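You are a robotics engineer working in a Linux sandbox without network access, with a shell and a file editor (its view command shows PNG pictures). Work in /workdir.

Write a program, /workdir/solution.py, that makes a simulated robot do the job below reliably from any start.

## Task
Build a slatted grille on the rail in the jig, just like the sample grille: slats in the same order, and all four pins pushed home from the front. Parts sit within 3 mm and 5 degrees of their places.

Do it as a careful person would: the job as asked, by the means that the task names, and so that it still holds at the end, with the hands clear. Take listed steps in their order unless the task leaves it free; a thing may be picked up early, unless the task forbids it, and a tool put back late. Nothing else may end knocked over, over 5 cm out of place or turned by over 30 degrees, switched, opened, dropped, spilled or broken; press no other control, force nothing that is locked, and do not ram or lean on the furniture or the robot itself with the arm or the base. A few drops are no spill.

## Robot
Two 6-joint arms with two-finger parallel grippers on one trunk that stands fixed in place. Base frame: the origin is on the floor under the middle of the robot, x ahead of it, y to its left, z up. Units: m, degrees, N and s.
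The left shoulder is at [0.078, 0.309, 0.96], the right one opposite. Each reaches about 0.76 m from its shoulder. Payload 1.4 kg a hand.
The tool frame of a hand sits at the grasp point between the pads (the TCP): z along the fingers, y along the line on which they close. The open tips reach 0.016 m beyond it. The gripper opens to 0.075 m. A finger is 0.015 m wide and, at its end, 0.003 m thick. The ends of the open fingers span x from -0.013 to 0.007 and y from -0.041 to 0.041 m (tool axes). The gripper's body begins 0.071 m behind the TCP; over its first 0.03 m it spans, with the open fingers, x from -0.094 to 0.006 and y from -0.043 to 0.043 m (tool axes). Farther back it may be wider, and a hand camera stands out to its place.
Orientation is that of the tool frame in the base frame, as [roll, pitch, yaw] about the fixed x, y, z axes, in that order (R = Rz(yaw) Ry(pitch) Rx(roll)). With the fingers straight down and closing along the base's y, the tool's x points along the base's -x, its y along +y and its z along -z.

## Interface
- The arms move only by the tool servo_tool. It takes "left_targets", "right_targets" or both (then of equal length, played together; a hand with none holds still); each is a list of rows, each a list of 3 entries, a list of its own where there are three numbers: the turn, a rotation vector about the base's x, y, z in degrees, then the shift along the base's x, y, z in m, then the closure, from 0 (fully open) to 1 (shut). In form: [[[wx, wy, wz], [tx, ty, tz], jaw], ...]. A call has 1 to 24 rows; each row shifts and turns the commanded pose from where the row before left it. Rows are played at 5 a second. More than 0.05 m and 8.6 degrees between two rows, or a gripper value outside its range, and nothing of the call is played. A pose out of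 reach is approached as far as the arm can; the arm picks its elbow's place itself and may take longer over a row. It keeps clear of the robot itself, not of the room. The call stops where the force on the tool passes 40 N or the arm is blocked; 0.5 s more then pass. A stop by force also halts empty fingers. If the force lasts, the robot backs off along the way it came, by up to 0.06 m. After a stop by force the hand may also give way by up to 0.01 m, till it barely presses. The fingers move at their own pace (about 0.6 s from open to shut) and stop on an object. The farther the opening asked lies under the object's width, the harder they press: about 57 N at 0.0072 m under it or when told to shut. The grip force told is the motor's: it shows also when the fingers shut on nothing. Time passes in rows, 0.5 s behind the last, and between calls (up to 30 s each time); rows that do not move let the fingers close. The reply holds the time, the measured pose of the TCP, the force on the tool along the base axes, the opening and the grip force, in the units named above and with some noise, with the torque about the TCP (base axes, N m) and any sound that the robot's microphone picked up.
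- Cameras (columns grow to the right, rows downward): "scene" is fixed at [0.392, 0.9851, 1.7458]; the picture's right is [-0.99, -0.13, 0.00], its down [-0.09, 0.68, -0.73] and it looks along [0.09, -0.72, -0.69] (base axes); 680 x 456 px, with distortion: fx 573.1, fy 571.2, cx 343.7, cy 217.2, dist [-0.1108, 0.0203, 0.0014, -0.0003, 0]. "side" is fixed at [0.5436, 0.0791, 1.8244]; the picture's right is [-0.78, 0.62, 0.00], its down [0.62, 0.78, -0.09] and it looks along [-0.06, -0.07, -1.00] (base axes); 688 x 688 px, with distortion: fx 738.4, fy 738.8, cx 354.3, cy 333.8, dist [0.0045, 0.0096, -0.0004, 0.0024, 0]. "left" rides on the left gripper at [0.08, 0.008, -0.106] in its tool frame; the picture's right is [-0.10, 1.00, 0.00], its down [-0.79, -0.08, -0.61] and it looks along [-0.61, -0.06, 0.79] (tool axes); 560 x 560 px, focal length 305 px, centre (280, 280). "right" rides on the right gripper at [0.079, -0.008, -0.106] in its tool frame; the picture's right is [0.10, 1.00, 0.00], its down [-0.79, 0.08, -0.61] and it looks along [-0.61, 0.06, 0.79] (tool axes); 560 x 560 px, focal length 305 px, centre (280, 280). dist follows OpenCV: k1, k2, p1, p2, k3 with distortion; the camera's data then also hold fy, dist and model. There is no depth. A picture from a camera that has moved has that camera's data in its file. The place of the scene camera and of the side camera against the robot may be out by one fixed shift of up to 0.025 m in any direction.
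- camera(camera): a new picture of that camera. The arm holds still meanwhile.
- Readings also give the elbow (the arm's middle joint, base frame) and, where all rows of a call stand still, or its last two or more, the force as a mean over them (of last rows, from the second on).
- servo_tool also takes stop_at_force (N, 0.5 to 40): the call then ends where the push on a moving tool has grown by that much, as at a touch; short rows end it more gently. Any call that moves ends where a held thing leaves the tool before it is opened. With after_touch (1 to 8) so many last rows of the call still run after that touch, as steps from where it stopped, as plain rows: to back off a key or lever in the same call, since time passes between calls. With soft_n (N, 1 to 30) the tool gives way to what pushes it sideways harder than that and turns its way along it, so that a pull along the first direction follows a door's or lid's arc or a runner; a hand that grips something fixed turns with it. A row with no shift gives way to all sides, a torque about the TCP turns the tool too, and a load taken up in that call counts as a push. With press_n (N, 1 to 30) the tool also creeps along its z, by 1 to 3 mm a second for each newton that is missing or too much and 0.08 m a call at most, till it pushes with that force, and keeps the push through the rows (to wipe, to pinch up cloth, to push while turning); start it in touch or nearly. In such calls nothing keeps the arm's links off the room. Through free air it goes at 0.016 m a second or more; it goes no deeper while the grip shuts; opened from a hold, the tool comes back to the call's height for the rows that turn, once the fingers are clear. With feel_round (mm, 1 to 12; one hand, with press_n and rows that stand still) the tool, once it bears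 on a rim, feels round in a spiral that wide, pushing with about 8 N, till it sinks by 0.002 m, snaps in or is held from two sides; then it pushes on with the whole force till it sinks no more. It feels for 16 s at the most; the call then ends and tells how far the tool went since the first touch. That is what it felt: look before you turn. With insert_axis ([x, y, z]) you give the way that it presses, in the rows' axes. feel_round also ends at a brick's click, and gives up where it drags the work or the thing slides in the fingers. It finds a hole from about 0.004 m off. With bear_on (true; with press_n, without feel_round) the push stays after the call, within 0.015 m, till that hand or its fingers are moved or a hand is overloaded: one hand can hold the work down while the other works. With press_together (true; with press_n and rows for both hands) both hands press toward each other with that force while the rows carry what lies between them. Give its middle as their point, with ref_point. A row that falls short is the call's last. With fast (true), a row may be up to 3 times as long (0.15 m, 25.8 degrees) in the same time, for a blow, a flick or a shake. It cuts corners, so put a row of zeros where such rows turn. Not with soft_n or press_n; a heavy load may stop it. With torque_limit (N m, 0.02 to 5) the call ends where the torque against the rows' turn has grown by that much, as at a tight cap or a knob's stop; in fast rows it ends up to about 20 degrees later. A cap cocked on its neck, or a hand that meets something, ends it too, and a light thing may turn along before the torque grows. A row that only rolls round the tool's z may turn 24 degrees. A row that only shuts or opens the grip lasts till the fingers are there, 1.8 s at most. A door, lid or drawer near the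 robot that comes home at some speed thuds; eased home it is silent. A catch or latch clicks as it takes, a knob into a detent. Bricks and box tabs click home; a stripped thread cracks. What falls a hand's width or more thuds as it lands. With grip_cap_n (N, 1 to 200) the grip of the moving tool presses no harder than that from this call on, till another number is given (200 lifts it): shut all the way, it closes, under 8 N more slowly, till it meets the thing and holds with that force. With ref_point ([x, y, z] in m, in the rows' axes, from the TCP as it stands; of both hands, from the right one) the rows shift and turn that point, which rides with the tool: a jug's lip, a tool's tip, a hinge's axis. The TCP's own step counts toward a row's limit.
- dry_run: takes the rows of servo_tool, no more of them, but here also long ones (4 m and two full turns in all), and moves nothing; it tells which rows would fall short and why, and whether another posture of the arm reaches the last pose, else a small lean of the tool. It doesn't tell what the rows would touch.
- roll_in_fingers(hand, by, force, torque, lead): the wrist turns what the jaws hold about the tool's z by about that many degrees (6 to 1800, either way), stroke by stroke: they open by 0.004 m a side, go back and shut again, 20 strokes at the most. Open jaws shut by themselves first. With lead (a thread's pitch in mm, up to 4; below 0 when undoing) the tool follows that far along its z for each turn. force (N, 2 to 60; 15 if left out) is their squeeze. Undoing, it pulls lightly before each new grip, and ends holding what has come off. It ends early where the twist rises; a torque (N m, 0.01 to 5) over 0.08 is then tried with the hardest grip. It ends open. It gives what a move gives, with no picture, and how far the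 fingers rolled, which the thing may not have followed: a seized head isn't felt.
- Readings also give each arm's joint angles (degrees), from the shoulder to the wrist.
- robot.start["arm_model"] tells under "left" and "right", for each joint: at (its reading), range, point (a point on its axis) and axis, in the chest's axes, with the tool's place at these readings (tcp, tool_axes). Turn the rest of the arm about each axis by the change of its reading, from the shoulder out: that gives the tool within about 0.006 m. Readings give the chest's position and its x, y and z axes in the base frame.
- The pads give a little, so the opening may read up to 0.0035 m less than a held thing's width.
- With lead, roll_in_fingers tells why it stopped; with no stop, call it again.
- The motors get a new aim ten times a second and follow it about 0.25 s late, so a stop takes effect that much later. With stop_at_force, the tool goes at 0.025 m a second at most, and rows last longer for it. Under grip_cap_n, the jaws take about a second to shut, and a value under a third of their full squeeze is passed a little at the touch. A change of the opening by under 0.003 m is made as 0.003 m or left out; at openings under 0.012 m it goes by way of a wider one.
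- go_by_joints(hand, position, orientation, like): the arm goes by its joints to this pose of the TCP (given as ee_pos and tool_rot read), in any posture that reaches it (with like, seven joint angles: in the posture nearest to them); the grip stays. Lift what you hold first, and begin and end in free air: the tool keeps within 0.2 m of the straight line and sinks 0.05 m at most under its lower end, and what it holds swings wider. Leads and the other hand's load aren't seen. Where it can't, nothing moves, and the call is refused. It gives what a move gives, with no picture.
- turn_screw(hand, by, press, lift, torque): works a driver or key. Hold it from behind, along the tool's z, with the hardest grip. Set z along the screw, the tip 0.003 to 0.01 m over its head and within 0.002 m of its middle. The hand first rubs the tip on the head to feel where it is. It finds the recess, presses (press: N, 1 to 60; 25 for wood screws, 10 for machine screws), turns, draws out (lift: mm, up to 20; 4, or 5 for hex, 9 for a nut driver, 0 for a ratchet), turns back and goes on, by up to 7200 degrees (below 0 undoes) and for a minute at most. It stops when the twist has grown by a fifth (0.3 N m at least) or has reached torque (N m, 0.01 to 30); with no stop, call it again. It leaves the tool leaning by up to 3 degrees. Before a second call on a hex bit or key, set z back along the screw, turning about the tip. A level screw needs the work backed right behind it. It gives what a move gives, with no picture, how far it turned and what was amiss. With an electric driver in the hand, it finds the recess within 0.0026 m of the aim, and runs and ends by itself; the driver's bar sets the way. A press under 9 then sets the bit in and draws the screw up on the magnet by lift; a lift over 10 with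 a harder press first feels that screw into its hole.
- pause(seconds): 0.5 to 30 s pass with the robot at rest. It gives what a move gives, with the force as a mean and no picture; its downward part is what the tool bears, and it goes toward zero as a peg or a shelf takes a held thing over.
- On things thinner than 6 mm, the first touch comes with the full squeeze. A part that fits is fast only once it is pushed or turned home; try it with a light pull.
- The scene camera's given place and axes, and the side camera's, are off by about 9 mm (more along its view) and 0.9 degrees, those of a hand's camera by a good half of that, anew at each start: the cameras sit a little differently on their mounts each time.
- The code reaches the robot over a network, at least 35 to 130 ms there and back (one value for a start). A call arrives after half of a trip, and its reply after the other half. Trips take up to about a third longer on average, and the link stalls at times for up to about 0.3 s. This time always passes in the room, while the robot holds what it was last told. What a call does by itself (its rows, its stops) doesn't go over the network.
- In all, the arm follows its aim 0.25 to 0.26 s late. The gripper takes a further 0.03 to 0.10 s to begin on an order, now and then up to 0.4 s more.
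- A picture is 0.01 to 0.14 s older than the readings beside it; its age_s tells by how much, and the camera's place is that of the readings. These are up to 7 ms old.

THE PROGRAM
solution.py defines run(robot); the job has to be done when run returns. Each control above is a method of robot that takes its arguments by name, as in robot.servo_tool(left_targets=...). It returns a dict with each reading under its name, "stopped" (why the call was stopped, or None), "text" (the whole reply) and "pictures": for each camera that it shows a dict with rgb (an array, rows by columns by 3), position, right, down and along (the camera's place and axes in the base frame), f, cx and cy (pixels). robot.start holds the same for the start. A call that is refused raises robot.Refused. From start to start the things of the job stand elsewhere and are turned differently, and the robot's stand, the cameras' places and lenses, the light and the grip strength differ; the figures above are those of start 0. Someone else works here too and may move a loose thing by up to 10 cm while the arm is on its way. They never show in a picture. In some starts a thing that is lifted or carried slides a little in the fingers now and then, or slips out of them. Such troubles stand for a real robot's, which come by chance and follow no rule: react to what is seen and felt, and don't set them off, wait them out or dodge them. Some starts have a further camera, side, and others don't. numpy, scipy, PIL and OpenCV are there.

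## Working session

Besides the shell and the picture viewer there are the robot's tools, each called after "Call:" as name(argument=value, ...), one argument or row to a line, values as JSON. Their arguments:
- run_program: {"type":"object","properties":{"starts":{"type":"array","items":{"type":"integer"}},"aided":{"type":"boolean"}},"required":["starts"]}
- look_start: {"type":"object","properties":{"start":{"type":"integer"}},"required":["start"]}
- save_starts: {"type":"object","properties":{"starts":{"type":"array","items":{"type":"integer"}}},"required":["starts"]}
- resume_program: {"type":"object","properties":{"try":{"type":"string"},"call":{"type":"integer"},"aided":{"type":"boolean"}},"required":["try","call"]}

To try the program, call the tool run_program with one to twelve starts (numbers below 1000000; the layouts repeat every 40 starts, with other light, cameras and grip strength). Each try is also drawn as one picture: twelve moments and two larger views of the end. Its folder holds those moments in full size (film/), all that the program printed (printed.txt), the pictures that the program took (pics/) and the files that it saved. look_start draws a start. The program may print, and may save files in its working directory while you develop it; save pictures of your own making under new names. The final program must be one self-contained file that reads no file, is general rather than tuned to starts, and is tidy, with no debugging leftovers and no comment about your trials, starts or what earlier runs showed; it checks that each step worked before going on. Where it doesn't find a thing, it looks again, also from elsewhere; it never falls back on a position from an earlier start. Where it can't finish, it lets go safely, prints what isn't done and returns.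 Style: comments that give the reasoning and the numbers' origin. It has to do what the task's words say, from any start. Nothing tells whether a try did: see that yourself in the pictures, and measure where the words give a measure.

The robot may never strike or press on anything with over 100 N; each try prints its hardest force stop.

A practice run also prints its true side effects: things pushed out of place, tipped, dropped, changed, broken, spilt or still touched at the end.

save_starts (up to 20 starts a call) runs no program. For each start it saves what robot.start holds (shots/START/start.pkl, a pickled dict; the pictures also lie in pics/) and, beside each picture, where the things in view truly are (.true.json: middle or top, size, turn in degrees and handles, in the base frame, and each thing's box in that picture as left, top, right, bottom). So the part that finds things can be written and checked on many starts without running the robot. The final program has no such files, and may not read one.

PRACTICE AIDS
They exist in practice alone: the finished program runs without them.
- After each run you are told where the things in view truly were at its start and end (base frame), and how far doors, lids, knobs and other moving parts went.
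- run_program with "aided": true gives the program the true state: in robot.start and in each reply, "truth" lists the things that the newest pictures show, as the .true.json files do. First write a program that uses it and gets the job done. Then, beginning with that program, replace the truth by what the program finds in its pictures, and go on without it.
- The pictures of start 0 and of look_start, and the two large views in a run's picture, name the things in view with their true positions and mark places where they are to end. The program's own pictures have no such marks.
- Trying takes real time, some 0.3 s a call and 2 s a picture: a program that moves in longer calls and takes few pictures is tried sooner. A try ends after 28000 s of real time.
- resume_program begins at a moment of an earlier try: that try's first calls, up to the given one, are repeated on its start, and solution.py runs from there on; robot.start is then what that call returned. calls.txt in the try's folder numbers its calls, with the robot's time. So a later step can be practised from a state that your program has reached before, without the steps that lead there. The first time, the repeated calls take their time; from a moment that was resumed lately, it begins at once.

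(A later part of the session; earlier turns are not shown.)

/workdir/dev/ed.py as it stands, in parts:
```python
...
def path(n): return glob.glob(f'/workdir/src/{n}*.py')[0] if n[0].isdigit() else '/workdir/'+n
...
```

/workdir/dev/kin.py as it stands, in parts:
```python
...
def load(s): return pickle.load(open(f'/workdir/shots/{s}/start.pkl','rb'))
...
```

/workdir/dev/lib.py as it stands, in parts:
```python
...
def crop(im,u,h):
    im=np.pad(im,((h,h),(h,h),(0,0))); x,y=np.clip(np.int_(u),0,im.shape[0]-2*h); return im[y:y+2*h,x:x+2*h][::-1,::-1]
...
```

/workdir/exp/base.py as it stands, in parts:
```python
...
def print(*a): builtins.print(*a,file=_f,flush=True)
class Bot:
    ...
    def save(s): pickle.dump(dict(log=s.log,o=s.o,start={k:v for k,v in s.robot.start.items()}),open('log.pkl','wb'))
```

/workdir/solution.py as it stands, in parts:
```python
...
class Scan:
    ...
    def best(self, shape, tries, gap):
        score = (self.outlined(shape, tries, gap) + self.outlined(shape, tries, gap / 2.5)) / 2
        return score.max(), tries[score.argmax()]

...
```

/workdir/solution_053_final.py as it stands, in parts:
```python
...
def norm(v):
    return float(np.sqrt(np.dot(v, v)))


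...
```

View /workdir/dev/a.png

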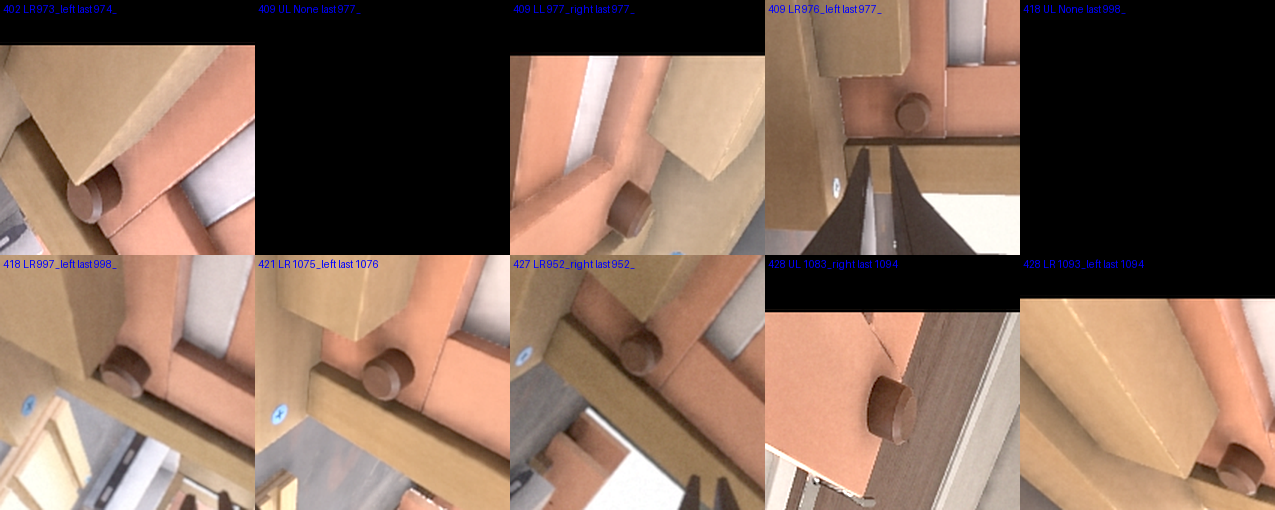

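```bash
cd /workdir && python3 - <<'EOF'
import json, glob, os, numpy as np
from PIL import Image, ImageDraw
sheet=Image.new('RGB',(1680,1120))
for r,(s,jx,jy) in enumerate([(409,.545,.02),(418,.595,.07)]):
    js=sorted(glob.glob(f'runs/053_start{s}/pics/*.json'),key=lambda f:int(os.path.basename(f).split('_')[0]))[-10:]
    p=np.array([jx-.012,jy+.089,1.01]); c=[]
    for f in js:
        d=json.load(open(f)); v=p-np.array(d['position']); q=np.array([v@d['right'],v@d['down'],v@d['along']])
        u=280+305*q[:2]/q[2]
        print(s,os.path.basename(f),np.round(u),round(np.linalg.norm(v),3),round(q[2],3))
        if q[2]>0 and (abs(u-280)<330).all(): c.append((np.linalg.norm(v),f))
    for k,(_,f) in enumerate(sorted(c)[:3]):
        im=Image.open(f[:-4]+'png').convert('RGB'); ImageDraw.Draw(im).text((3,3),f,fill='blue'); sheet.paste(im,(560*k,560*r))
sheet.crop((0,0,1120,1120)).save('dev/a.png')
EOF
```

```text
409 964_left.json [1317. -609.] 0.268 0.059
409 965_right.json [450. 280.] 0.413 0.361
409 967_left.json [1315. -608.] 0.268 0.059
409 968_right.json [185.  12.] 0.155 0.113
409 970_left.json [1312. -607.] 0.268 0.059
409 971_right.json [ 405. -492.] 0.164 0.059
409 973_left.json [1309. -605.] 0.268 0.059
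409 974_right.json [-510.  658.] 0.117 0.039
409 976_left.json [1742. -921.] 0.268 0.043
409 977_right.json [-513.  659.] 0.117 0.038
418 983_left.json [1372. -150.] 0.278 0.07
418 984_right.json [504. 314.] 0.392 0.315
418 986_left.json [1373. -151.] 0.278 0.07
418 987_right.json [594.  98.] 0.175 0.112
418 990_left.json [1371. -151.] 0.277 0.07
418 991_right.json [ -88. 2507.] 0.141 -0.019
418 993_left.json [-32. 229.] 0.234 0.163
418 994_right.json [ -78. 2475.] 0.141 -0.019
418 997_left.json [-4681.    53.] 0.184 -0.011
418 998_right.json [ -67. 2444.] 0.141 -0.019
```

View /workdir/dev/a.png

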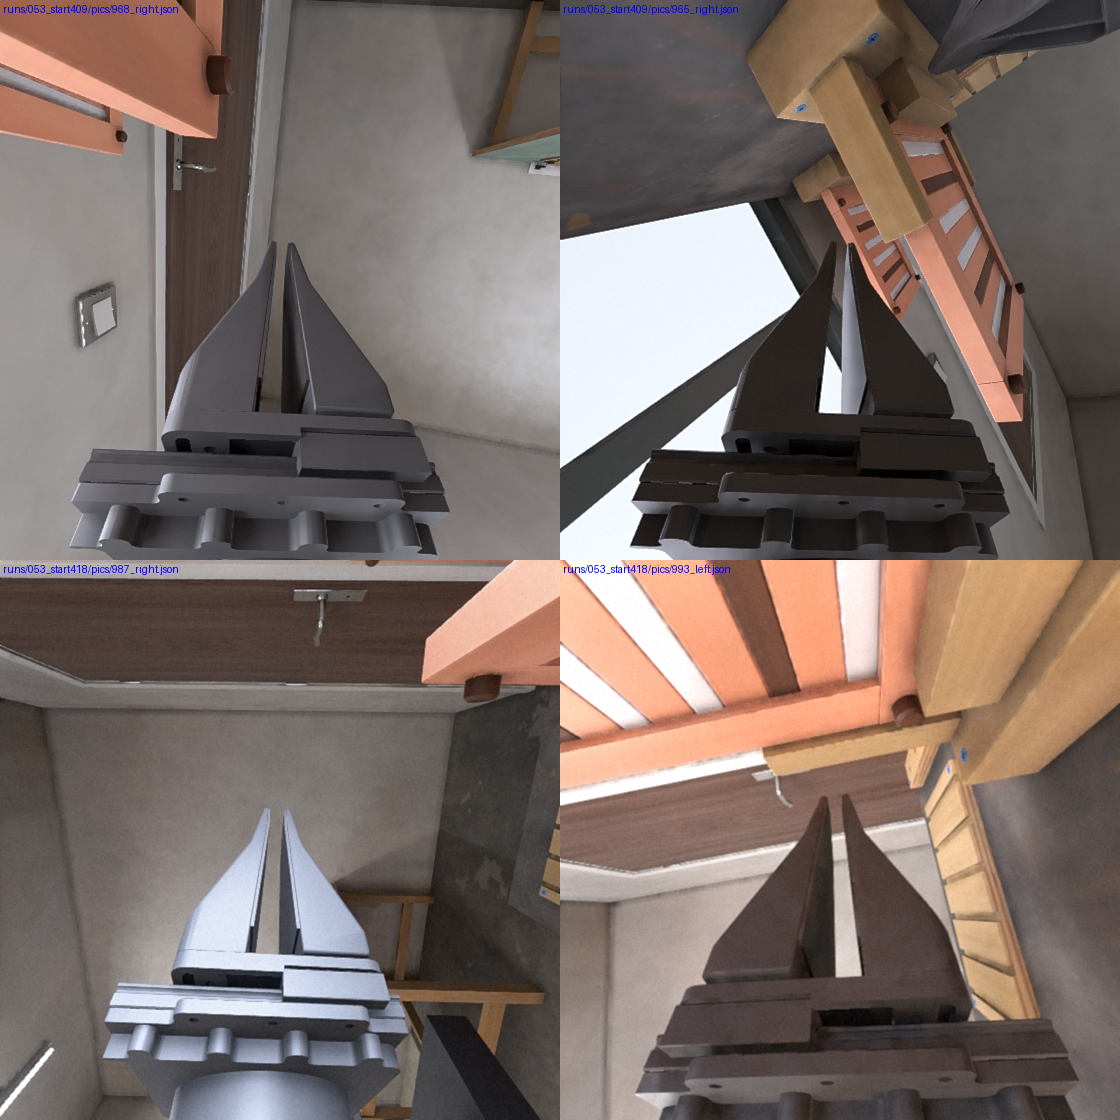

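```bash
cd /workdir
md5sum solution.py; df -h /workdir | tail -1; du -sh runs
```

```text
96a07478afe96164a5f455fecf5c7ca6  solution.py
/dev/vda        252G   13G   69G  16% /
11G	runs
```

Call:
run_program(
  starts=[441,443,444,446,447,453,454,456,463,473],
  aided=false,
)

```text
start 441: the program ran to its end; ended at 2136 s after 1077 calls; force stops 0; side effects: none; picture: runs/054_start441/film.png
truly, at the start (base frame, m): grille stile middle [0.372, 0.024, 0.749], turned -2.0 degrees; grille stile middle [0.458, -0.066, 0.749], turned -8.0 degrees; white slat middle [0.355, -0.3, 0.754], turned -90.0 degrees; beech slat middle [0.355, 0.24, 0.758], turned -90.0 degrees; walnut slat middle [0.507, -0.3, 0.754], turned -90.0 degrees; beech slat middle [0.393, 0.24, 0.758], turned -90.0 degrees; white slat middle [0.393, -0.3, 0.754], turned -90.0 degrees; beech slat middle [0.431, 0.24, 0.758], turned -90.0 degrees; white slat middle [0.431, -0.3, 0.754], turned -90.0 degrees; beech slat middle [0.469, 0.24, 0.758], turned -90.0 degrees; walnut slat middle [0.545, -0.3, 0.754], turned -90.0 degrees; beech slat middle [0.507, 0.24, 0.758], turned -90.0 degrees; white slat middle [0.469, -0.3, 0.754], turned -90.0 degrees; top grille rail middle [0.592, -0.309, 0.756], turned -92.0 degrees; walnut pin middle [0.62, 0.307, 0.757], turned -90.0 degrees; walnut pin middle [0.62, 0.262, 0.757], turned -90.0 degrees
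truly, at the end (base frame, m): grille stile middle [0.545, 0.057, 0.909], turned -90.0 degrees; grille stile middle [0.545, -0.116, 0.909], turned 90.0 degrees; white slat middle [0.545, -0.029, 0.826], turned -90.0 degrees; beech slat middle [0.545, -0.03, 0.843], turned -90.0 degrees; walnut slat middle [0.545, -0.029, 0.859], turned 90.0 degrees; beech slat middle [0.545, -0.029, 0.876], turned -90.0 degrees; white slat middle [0.545, -0.029, 0.892], turned -90.0 degrees; beech slat middle [0.545, -0.029, 0.908], turned -90.0 degrees; white slat middle [0.545, -0.029, 0.925], turned 90.0 degrees; beech slat middle [0.545, -0.029, 0.941], turned 90.0 degrees; walnut slat middle [0.545, -0.029, 0.958], turned -90.0 degrees; beech slat middle [0.545, -0.029, 0.974], turned -90.0 degrees; white slat middle [0.545, -0.029, 0.991], turned -90.0 degrees; top grille rail middle [0.545, -0.029, 1.015], turned 90.0 degrees; walnut pin middle [0.54, 0.06, 0.809], turned 90.0 degrees; walnut pin middle [0.539, -0.118, 0.809], turned 86.0 degrees
The grille is built.

start 443: the program ran to its end; ended at 1837 s after 935 calls; force stops 0; side effects: none; picture: runs/054_start443/film.png
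truly, at the start (base frame, m): grille stile middle [0.347, 0.115, 0.749], turned -10.0 degrees; grille stile middle [0.426, 0.104, 0.749], turned -8.0 degrees; white slat middle [0.355, -0.2, 0.754], turned -90.0 degrees; beech slat middle [0.355, 0.34, 0.758], turned -90.0 degrees; walnut slat middle [0.507, -0.2, 0.754], turned -90.0 degrees; beech slat middle [0.393, 0.34, 0.758], turned -90.0 degrees; white slat middle [0.393, -0.2, 0.754], turned -90.0 degrees; beech slat middle [0.431, 0.34, 0.758], turned -90.0 degrees; white slat middle [0.431, -0.2, 0.754], turned -90.0 degrees; beech slat middle [0.469, 0.34, 0.758], turned -90.0 degrees; walnut slat middle [0.545, -0.2, 0.754], turned -90.0 degrees; beech slat middle [0.507, 0.34, 0.758], turned -90.0 degrees; white slat middle [0.469, -0.2, 0.754], turned -90.0 degrees; top grille rail middle [0.721, -0.151, 0.756], turned -121.0 degrees; walnut pin middle [0.62, 0.408, 0.757], turned -90.0 degrees; walnut pin middle [0.62, 0.363, 0.757], turned -90.0 degrees
truly, at the end (base frame, m): grille stile middle [0.545, 0.157, 0.909], turned -90.0 degrees; grille stile middle [0.546, -0.016, 0.909], turned 90.0 degrees; white slat middle [0.545, 0.071, 0.826], turned -90.0 degrees; beech slat middle [0.545, 0.07, 0.843], turned -90.0 degrees; walnut slat middle [0.545, 0.071, 0.859], turned 90.0 degrees; beech slat middle [0.545, 0.071, 0.876], turned -90.0 degrees; white slat middle [0.545, 0.071, 0.892], turned -90.0 degrees; beech slat middle [0.545, 0.07, 0.908], turned -90.0 degrees; white slat middle [0.545, 0.07, 0.925], turned -90.0 degrees; beech slat middle [0.545, 0.07, 0.941], turned -90.0 degrees; walnut slat middle [0.545, 0.07, 0.958], turned -90.0 degrees; beech slat middle [0.545, 0.07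, 0.974], turned -90.0 degrees; white slat middle [0.545, 0.07, 0.991], turned 90.0 degrees; top grille rail middle [0.545, 0.071, 1.015], turned -90.0 degrees; walnut pin middle [0.541, -0.019, 0.809], turned -90.0 degrees; walnut pin middle [0.54, 0.16, 0.809], turned 87.0 degrees
The grille is built.

start 444: the program ran to its end; ended at 1869 s after 899 calls; force stops 0; side effects: none; picture: runs/054_start444/film.png
truly, at the start (base frame, m): grille stile middle [0.257, -0.018, 0.749], turned -12.0 degrees; grille stile middle [0.353, -0.043, 0.749], turned 16.0 degrees; white slat middle [0.255, -0.25, 0.754], turned -90.0 degrees; beech slat middle [0.255, 0.29, 0.758], turned -90.0 degrees; walnut slat middle [0.407, -0.25, 0.754], turned -90.0 degrees; beech slat middle [0.293, 0.29, 0.758], turned -90.0 degrees; white slat middle [0.293, -0.25, 0.754], turned -90.0 degrees; beech slat middle [0.331, 0.29, 0.758], turned -90.0 degrees; white slat middle [0.331, -0.25, 0.754], turned -90.0 degrees; beech slat middle [0.369, 0.29, 0.758], turned -90.0 degrees; walnut slat middle [0.445, -0.25, 0.754], turned -90.0 degrees; beech slat middle [0.407, 0.29, 0.758], turned -90.0 degrees; white slat middle [0.369, -0.25, 0.754], turned -90.0 degrees; top grille rail middle [0.551, -0.231, 0.756], turned -81.0 degrees; walnut pin middle [0.52, 0.357, 0.757], turned -90.0 degrees; walnut pin middle [0.52, 0.312, 0.757], turned -90.0 degrees
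truly, at the end (base frame, m): grille stile middle [0.445, 0.108, 0.909], turned -90.0 degrees; grille stile middle [0.446, -0.066, 0.909], turned 90.0 degrees; white slat middle [0.445, 0.021, 0.826], turned -90.0 degrees; beech slat middle [0.445, 0.021, 0.843], turned -90.0 degrees; walnut slat middle [0.446, 0.021, 0.859], turned 90.0 degrees; beech slat middle [0.446, 0.02, 0.876], turned -90.0 degrees; white slat middle [0.446, 0.021, 0.892], turned -90.0 degrees; beech slat middle [0.446, 0.021, 0.908], turned -90.0 degrees; white slat middle [0.446, 0.021, 0.925], turned -90.0 degrees; beech slat middle [0.446, 0.02, 0.941], turned 90.0 degrees; walnut slat middle [0.446, 0.02, 0.958], turned -90.0 degrees; beech slat middle [0.446, 0.02, 0.974], turned -90.0 degrees; white slat middle [0.445, 0.02, 0.991], turned 90.0 degrees; top grille rail middle [0.445, 0.02, 1.015], turned -90.0 degrees; walnut pin middle [0.44, 0.109, 1.01], turned 90.0 degrees; walnut pin middle [0.441, -0.069, 1.01], turned -79.0 degrees
The grille is built.

start 446: the program ran to its end; ended at 1753 s after 910 calls; force stops 0; side effects: none; picture: runs/054_start446/film.png
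truly, at the start (base frame, m): grille stile middle [0.361, 0.119, 0.749], turned -7.0 degrees; grille stile middle [0.441, 0.059, 0.749], turned 10.0 degrees; white slat middle [0.355, -0.2, 0.754], turned -90.0 degrees; beech slat middle [0.355, 0.34, 0.758], turned -90.0 degrees; walnut slat middle [0.507, -0.2, 0.754], turned -90.0 degrees; beech slat middle [0.393, 0.34, 0.758], turned -90.0 degrees; white slat middle [0.393, -0.2, 0.754], turned -90.0 degrees; beech slat middle [0.431, 0.34, 0.758], turned -90.0 degrees; white slat middle [0.431, -0.2, 0.754], turned -90.0 degrees; beech slat middle [0.469, 0.34, 0.758], turned -90.0 degrees; walnut slat middle [0.545, -0.2, 0.754], turned -90.0 degrees; beech slat middle [0.507, 0.34, 0.758], turned -90.0 degrees; white slat middle [0.469, -0.2, 0.754], turned -90.0 degrees; top grille rail middle [0.68, -0.064, 0.756], turned -99.0 degrees; walnut pin middle [0.62, 0.408, 0.757], turned -90.0 degrees; walnut pin middle [0.62, 0.363, 0.757], turned -90.0 degrees
truly, at the end (base frame, m): grille stile middle [0.545, 0.157, 0.909], turned -90.0 degrees; grille stile middle [0.545, -0.017, 0.909], turned 90.0 degrees; white slat middle [0.545, 0.07, 0.826], turned -90.0 degrees; beech slat middle [0.545, 0.069, 0.843], turned -90.0 degrees; walnut slat middle [0.545, 0.07, 0.859], turned 90.0 degrees; beech slat middle [0.545, 0.07, 0.876], turned 90.0 degrees; white slat middle [0.545, 0.07, 0.892], turned -90.0 degrees; beech slat middle [0.545, 0.07, 0.908], turned -90.0 degrees; white slat middle [0.545, 0.07, 0.925], turned -90.0 degrees; beech slat middle [0.545, 0.07, 0.941], turned -90.0 degrees; walnut slat middle [0.545, 0.07, 0.958], turned 90.0 degrees; beech slat middle [0.545, 0.07, 0.974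], turned -90.0 degrees; white slat middle [0.545, 0.07, 0.991], turned -90.0 degrees; top grille rail middle [0.545, 0.07, 1.015], turned -90.0 degrees; walnut pin middle [0.54, 0.159, 1.01], turned 88.0 degrees; walnut pin middle [0.541, -0.019, 1.01], turned 80.0 degrees
The grille is built.

start 447: the program ran to its end; ended at 1947 s after 960 calls; force stops 0; side effects: none; picture: runs/054_start447/film.png
truly, at the start (base frame, m): grille stile middle [0.252, -0.034, 0.749], turned -8.0 degrees; grille stile middle [0.364, -0.017, 0.749], turned -6.0 degrees; white slat middle [0.255, -0.3, 0.754], turned -90.0 degrees; beech slat middle [0.255, 0.24, 0.758], turned -90.0 degrees; walnut slat middle [0.407, -0.3, 0.754], turned -90.0 degrees; beech slat middle [0.293, 0.24, 0.758], turned -90.0 degrees; white slat middle [0.293, -0.3, 0.754], turned -90.0 degrees; beech slat middle [0.331, 0.24, 0.758], turned -90.0 degrees; white slat middle [0.331, -0.3, 0.754], turned -90.0 degrees; beech slat middle [0.369, 0.24, 0.758], turned -90.0 degrees; walnut slat middle [0.445, -0.3, 0.754], turned -90.0 degrees; beech slat middle [0.407, 0.24, 0.758], turned -90.0 degrees; white slat middle [0.369, -0.3, 0.754], turned -90.0 degrees; top grille rail middle [0.601, -0.212, 0.756], turned -94.0 degrees; walnut pin middle [0.52, 0.308, 0.757], turned -90.0 degrees; walnut pin middle [0.52, 0.263, 0.757], turned -90.0 degrees
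truly, at the end (base frame, m): grille stile middle [0.445, 0.057, 0.909], turned -90.0 degrees; grille stile middle [0.445, -0.117, 0.909], turned 90.0 degrees; white slat middle [0.445, -0.03, 0.826], turned -90.0 degrees; beech slat middle [0.445, -0.031, 0.843], turned -90.0 degrees; walnut slat middle [0.445, -0.03, 0.859], turned 90.0 degrees; beech slat middle [0.445, -0.031, 0.876], turned -90.0 degrees; white slat middle [0.445, -0.03, 0.892], turned -90.0 degrees; beech slat middle [0.445, -0.03, 0.908], turned -90.0 degrees; white slat middle [0.445, -0.031, 0.925], turned 90.0 degrees; beech slat middle [0.445, -0.03, 0.941], turned 90.0 degrees; walnut slat middle [0.445, -0.031, 0.958], turned -90.0 degrees; beech slat middle [0.445, -0.031, 0.974], turned -90.0 degrees; white slat middle [0.445, -0.031, 0.991], turned -90.0 degrees; top grille rail middle [0.445, -0.03, 1.015], turned -90.0 degrees; walnut pin middle [0.44, 0.059, 1.01], turned -101.0 degrees; walnut pin middle [0.44, -0.12, 1.01], turned 101.0 degrees
The grille is built.

start 453: the program ran to its end; ended at 1879 s after 977 calls; force stops 0; side effects: none; picture: runs/054_start453/film.png
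truly, at the start (base frame, m): grille stile middle [0.399, 0.115, 0.749], turned -1.0 degrees; grille stile middle [0.484, 0.092, 0.749], turned -2.0 degrees; white slat middle [0.405, -0.2, 0.754], turned -90.0 degrees; beech slat middle [0.405, 0.34, 0.758], turned -90.0 degrees; walnut slat middle [0.557, -0.2, 0.754], turned -90.0 degrees; beech slat middle [0.443, 0.34, 0.758], turned -90.0 degrees; white slat middle [0.443, -0.2, 0.754], turned -90.0 degrees; beech slat middle [0.481, 0.34, 0.758], turned -90.0 degrees; white slat middle [0.481, -0.2, 0.754], turned -90.0 degrees; beech slat middle [0.519, 0.34, 0.758], turned -90.0 degrees; walnut slat middle [0.595, -0.2, 0.754], turned -90.0 degrees; beech slat middle [0.557, 0.34, 0.758], turned -90.0 degrees; white slat middle [0.519, -0.2, 0.754], turned -90.0 degrees; top grille rail middle [0.687, -0.199, 0.756], turned 96.0 degrees; walnut pin middle [0.67, 0.408, 0.757], turned -90.0 degrees; walnut pin middle [0.67, 0.363, 0.757], turned -90.0 degrees
truly, at the end (base frame, m): grille stile middle [0.595, 0.157, 0.909], turned -90.0 degrees; grille stile middle [0.595, -0.016, 0.909], turned 90.0 degrees; white slat middle [0.595, 0.071, 0.826], turned -90.0 degrees; beech slat middle [0.595, 0.07, 0.843], turned -90.0 degrees; walnut slat middle [0.595, 0.071, 0.859], turned 90.0 degrees; beech slat middle [0.595, 0.07, 0.876], turned 90.0 degrees; white slat middle [0.595, 0.071, 0.892], turned -90.0 degrees; beech slat middle [0.595, 0.07, 0.908], turned -90.0 degrees; white slat middle [0.595, 0.07, 0.925], turned 90.0 degrees; beech slat middle [0.595, 0.07, 0.941], turned -90.0 degrees; walnut slat middle [0.595, 0.07, 0.958], turned -90.0 degrees; beech slat middle [0.595, 0.07, 0.974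], turned 90.0 degrees; white slat middle [0.595, 0.07, 0.991], turned 90.0 degrees; top grille rail middle [0.595, 0.071, 1.015], turned 90.0 degrees; walnut pin middle [0.591, -0.019, 0.809], turned 89.0 degrees; walnut pin middle [0.59, 0.16, 0.809], turned 89.0 degrees
The grille is built.

start 454: the program ran to its end; ended at 2124 s after 1036 calls; force stops 0; side effects: none; picture: runs/054_start454/film.png
truly, at the start (base frame, m): grille stile middle [0.414, 0.031, 0.749], turned -7.0 degrees; grille stile middle [0.495, 0.018, 0.749], turned -5.0 degrees; white slat middle [0.405, -0.3, 0.754], turned -90.0 degrees; beech slat middle [0.405, 0.24, 0.758], turned -90.0 degrees; walnut slat middle [0.557, -0.3, 0.754], turned -90.0 degrees; beech slat middle [0.443, 0.24, 0.758], turned -90.0 degrees; white slat middle [0.443, -0.3, 0.754], turned -90.0 degrees; beech slat middle [0.481, 0.24, 0.758], turned -90.0 degrees; white slat middle [0.481, -0.3, 0.754], turned -90.0 degrees; beech slat middle [0.519, 0.24, 0.758], turned -90.0 degrees; walnut slat middle [0.595, -0.3, 0.754], turned -90.0 degrees; beech slat middle [0.557, 0.24, 0.758], turned -90.0 degrees; white slat middle [0.519, -0.3, 0.754], turned -90.0 degrees; top grille rail middle [0.737, -0.252, 0.756], turned -74.0 degrees; walnut pin middle [0.67, 0.307, 0.757], turned -90.0 degrees; walnut pin middle [0.67, 0.262, 0.757], turned -90.0 degrees
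truly, at the end (base frame, m): grille stile middle [0.594, 0.057, 0.909], turned -90.0 degrees; grille stile middle [0.596, -0.117, 0.909], turned 90.0 degrees; white slat middle [0.595, -0.03, 0.826], turned -90.0 degrees; beech slat middle [0.595, -0.03, 0.843], turned -90.0 degrees; walnut slat middle [0.595, -0.031, 0.859], turned -90.0 degrees; beech slat middle [0.595, -0.03, 0.876], turned -90.0 degrees; white slat middle [0.595, -0.03, 0.892], turned 90.0 degrees; beech slat middle [0.595, -0.03, 0.908], turned 90.0 degrees; white slat middle [0.595, -0.03, 0.925], turned 91.0 degrees; beech slat middle [0.595, -0.031, 0.941], turned -89.0 degrees; walnut slat middle [0.595, -0.031, 0.958], turned -89.0 degrees; beech slat middle [0.595, -0.031, 0.974], turned -89.0 degrees; white slat middle [0.595, -0.031, 0.991], turned 91.0 degrees; top grille rail middle [0.595, -0.03, 1.015], turned 90.0 degrees; walnut pin middle [0.591, -0.119, 0.809], turned 90.0 degrees; walnut pin middle [0.59, 0.059, 0.809], turned 80.0 degrees
The grille is built.

start 456: the program ran to its end; ended at 1912 s after 956 calls; force stops 0; side effects: none; picture: runs/054_start456/film.png
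truly, at the start (base frame, m): grille stile middle [0.413, 0.031, 0.749], turned -2.0 degrees; grille stile middle [0.518, -0.085, 0.749], turned -2.0 degrees; white slat middle [0.405, -0.3, 0.754], turned -90.0 degrees; beech slat middle [0.405, 0.24, 0.758], turned -90.0 degrees; walnut slat middle [0.557, -0.3, 0.754], turned -90.0 degrees; beech slat middle [0.443, 0.24, 0.758], turned -90.0 degrees; white slat middle [0.443, -0.3, 0.754], turned -90.0 degrees; beech slat middle [0.481, 0.24, 0.758], turned -90.0 degrees; white slat middle [0.481, -0.3, 0.754], turned -90.0 degrees; beech slat middle [0.519, 0.24, 0.758], turned -90.0 degrees; walnut slat middle [0.595, -0.3, 0.754], turned -90.0 degrees; beech slat middle [0.557, 0.24, 0.758], turned -90.0 degrees; white slat middle [0.519, -0.3, 0.754], turned -90.0 degrees; top grille rail middle [0.799, -0.283, 0.756], turned -59.0 degrees; walnut pin middle [0.67, 0.308, 0.757], turned -90.0 degrees; walnut pin middle [0.67, 0.263, 0.757], turned -90.0 degrees
truly, at the end (base frame, m): grille stile middle [0.595, 0.058, 0.909], turned -90.0 degrees; grille stile middle [0.596, -0.116, 0.909], turned 90.0 degrees; white slat middle [0.595, -0.029, 0.826], turned -90.0 degrees; beech slat middle [0.595, -0.03, 0.843], turned -90.0 degrees; walnut slat middle [0.595, -0.029, 0.859], turned 90.0 degrees; beech slat middle [0.595, -0.03, 0.876], turned -90.0 degrees; white slat middle [0.595, -0.03, 0.892], turned 90.0 degrees; beech slat middle [0.595, -0.029, 0.908], turned -90.0 degrees; white slat middle [0.595, -0.029, 0.925], turned 90.0 degrees; beech slat middle [0.595, -0.029, 0.941], turned -90.0 degrees; walnut slat middle [0.595, -0.03, 0.958], turned -90.0 degrees; beech slat middle [0.595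, -0.03, 0.974], turned -90.0 degrees; white slat middle [0.595, -0.03, 0.991], turned -90.0 degrees; top grille rail middle [0.595, -0.03, 1.015], turned 90.0 degrees; walnut pin middle [0.591, -0.119, 0.809], turned 90.0 degrees; walnut pin middle [0.59, 0.06, 0.809], turned 83.0 degrees
The grille is built.

start 463: the program ran to its end; ended at 1832 s after 910 calls; force stops 0; side effects: none; picture: runs/054_start463/film.png
truly, at the start (base frame, m): grille stile middle [0.253, 0.03, 0.749], turned 5.0 degrees; grille stile middle [0.357, 0.001, 0.749], turned -7.0 degrees; white slat middle [0.255, -0.25, 0.754], turned -90.0 degrees; beech slat middle [0.255, 0.29, 0.758], turned -90.0 degrees; walnut slat middle [0.407, -0.25, 0.754], turned -90.0 degrees; beech slat middle [0.293, 0.29, 0.758], turned -90.0 degrees; white slat middle [0.293, -0.25, 0.754], turned -90.0 degrees; beech slat middle [0.331, 0.29, 0.758], turned -90.0 degrees; white slat middle [0.331, -0.25, 0.754], turned -90.0 degrees; beech slat middle [0.369, 0.29, 0.758], turned -90.0 degrees; walnut slat middle [0.445, -0.25, 0.754], turned -90.0 degrees; beech slat middle [0.407, 0.29, 0.758], turned -90.0 degrees; white slat middle [0.369, -0.25, 0.754], turned -90.0 degrees; top grille rail middle [0.542, -0.244, 0.756], turned 95.0 degrees; walnut pin middle [0.52, 0.358, 0.757], turned -90.0 degrees; walnut pin middle [0.52, 0.313, 0.757], turned -90.0 degrees
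truly, at the end (base frame, m): grille stile middle [0.445, 0.107, 0.909], turned -90.0 degrees; grille stile middle [0.446, -0.067, 0.909], turned 90.0 degrees; white slat middle [0.445, 0.02, 0.826], turned -90.0 degrees; beech slat middle [0.445, 0.021, 0.843], turned -90.0 degrees; walnut slat middle [0.445, 0.02, 0.859], turned 90.0 degrees; beech slat middle [0.445, 0.019, 0.876], turned -90.0 degrees; white slat middle [0.445, 0.02, 0.892], turned -90.0 degrees; beech slat middle [0.445, 0.02, 0.908], turned -90.0 degrees; white slat middle [0.445, 0.02, 0.925], turned -90.0 degrees; beech slat middle [0.445, 0.02, 0.941], turned 90.0 degrees; walnut slat middle [0.445, 0.02, 0.958], turned -90.0 degrees; beech slat middle [0.445, 0.02, 0.974], turned -90.0 degrees; white slat middle [0.445, 0.019, 0.991], turned -90.0 degrees; top grille rail middle [0.445, 0.02, 1.015], turned -90.0 degrees; walnut pin middle [0.441, -0.069, 0.809], turned 90.0 degrees; walnut pin middle [0.44, 0.109, 0.809], turned 79.0 degrees
The grille is built.

start 473: the program ran to its end; ended at 1831 s after 902 calls; force stops 0; side effects: none; picture: runs/054_start473/film.png
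truly, at the start (base frame, m): grille stile middle [0.315, 0.123, 0.749], turned 2.0 degrees; grille stile middle [0.41, 0.13, 0.749], turned 3.0 degrees; white slat middle [0.305, -0.2, 0.754], turned -90.0 degrees; beech slat middle [0.305, 0.34, 0.758], turned -90.0 degrees; walnut slat middle [0.457, -0.2, 0.754], turned -90.0 degrees; beech slat middle [0.343, 0.34, 0.758], turned -90.0 degrees; white slat middle [0.343, -0.2, 0.754], turned -90.0 degrees; beech slat middle [0.381, 0.34, 0.758], turned -90.0 degrees; white slat middle [0.381, -0.2, 0.754], turned -90.0 degrees; beech slat middle [0.419, 0.34, 0.758], turned -90.0 degrees; walnut slat middle [0.495, -0.2, 0.754], turned -90.0 degrees; beech slat middle [0.457, 0.34, 0.758], turned -90.0 degrees; white slat middle [0.419, -0.2, 0.754], turned -90.0 degrees; top grille rail middle [0.641, -0.163, 0.756], turned 118.0 degrees; walnut pin middle [0.57, 0.408, 0.757], turned -90.0 degrees; walnut pin middle [0.57, 0.363, 0.757], turned -90.0 degrees
truly, at the end (base frame, m): grille stile middle [0.495, 0.157, 0.909], turned -90.0 degrees; grille stile middle [0.496, -0.017, 0.909], turned 90.0 degrees; white slat middle [0.495, 0.071, 0.826], turned -90.0 degrees; beech slat middle [0.495, 0.07, 0.843], turned -90.0 degrees; walnut slat middle [0.495, 0.071, 0.859], turned 90.0 degrees; beech slat middle [0.495, 0.07, 0.876], turned -90.0 degrees; white slat middle [0.495, 0.07, 0.892], turned -90.0 degrees; beech slat middle [0.495, 0.07, 0.908], turned 90.0 degrees; white slat middle [0.495, 0.07, 0.925], turned -90.0 degrees; beech slat middle [0.495, 0.07, 0.941], turned -89.0 degrees; walnut slat middle [0.495, 0.07, 0.958], turned -89.0 degrees; beech slat middle [0.495, 0.07, 0.974],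 turned -89.0 degrees; white slat middle [0.495, 0.07, 0.991], turned 91.0 degrees; top grille rail middle [0.495, 0.07, 1.015], turned 90.0 degrees; walnut pin middle [0.491, -0.018, 0.809], turned 100.0 degrees; walnut pin middle [0.49, 0.159, 0.809], turned 101.0 degrees
The grille is built.
```

```bash
cd /workdir && md5sum solution.py && cat > dev/pinsheet3.py <<'EOF'
# the last close picture of each pin, out of the final round of checks
import sys, json, glob, os, numpy as np
from PIL import Image, ImageDraw
run=sys.argv[1]
W=230; T=290; C=4
tiles=[]
for a in sys.argv[3:]:
    s,j=a.split(':'); jx,jy=map(float,j.split(','))
    js=sorted(glob.glob(f'runs/{run}_start{s}/pics/*.json'),key=lambda f:int(os.path.basename(f).split('_')[0]))[-12:]
    for name,(dy,z) in dict(UL=(.089,1.010),UR=(-.089,1.010),LL=(.089,.809),LR=(-.089,.809)).items():
        p=np.array([jx-.012,jy+dy,z]); best=None
        for f in js:
            d=json.load(open(f)); v=p-np.array(d['position']); q=np.array([v@d['right'],v@d['down'],v@d['along']])
            if q[2]<=0.02: continue
            u=280+305*q[:2]/q[2]
            if abs(u[0]-280)>330 or not -30<u[1]<430: continue
            if np.linalg.norm(v)<0.21: best=(np.linalg.norm(v),f,np.clip(u,W/2,560-W/2))
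        im=Image.new('RGB',(T,T))
        if best:
            im=Image.open(best[1][:-4]+'png').crop((int(best[2][0]-W/2),int(best[2][1]-W/2),int(best[2][0]+W/2),int(best[2][1]+W/2))).resize((T,T),Image.LANCZOS)
            a=np.asarray(im,float); a=255*(a/max(np.percentile(a,99),1)).clip(0,1)**0.7; im=Image.fromarray(a.astype('uint8'))
        ImageDraw.Draw(im).text((3,3),f"{s} {name} {os.path.basename(best[1])[:-5] if best else None} last {os.path.basename(js[-1])[:4]}",fill='blue')
        tiles.append(im)
sheet=Image.new('RGB',(C*T,-(-len(tiles)//C)*T))
for i,t in enumerate(tiles): sheet.paste(t,(i%C*T,i//C*T))
sheet.save(sys.argv[2])
EOF
python3 dev/pinsheet3.py 054 dev/a.png 441:.545,-.03 443:.545,.07 444:.445,.02 446:.545,.07 447:.445,-.03; python3 dev/pinsheet3.py 054 dev/b.png 453:.595,.07 454:.595,-.03 456:.595,-.03 463:.445,.02 473:.495,.07
```

```text
96a07478afe96164a5f455fecf5c7ca6  solution.py
```

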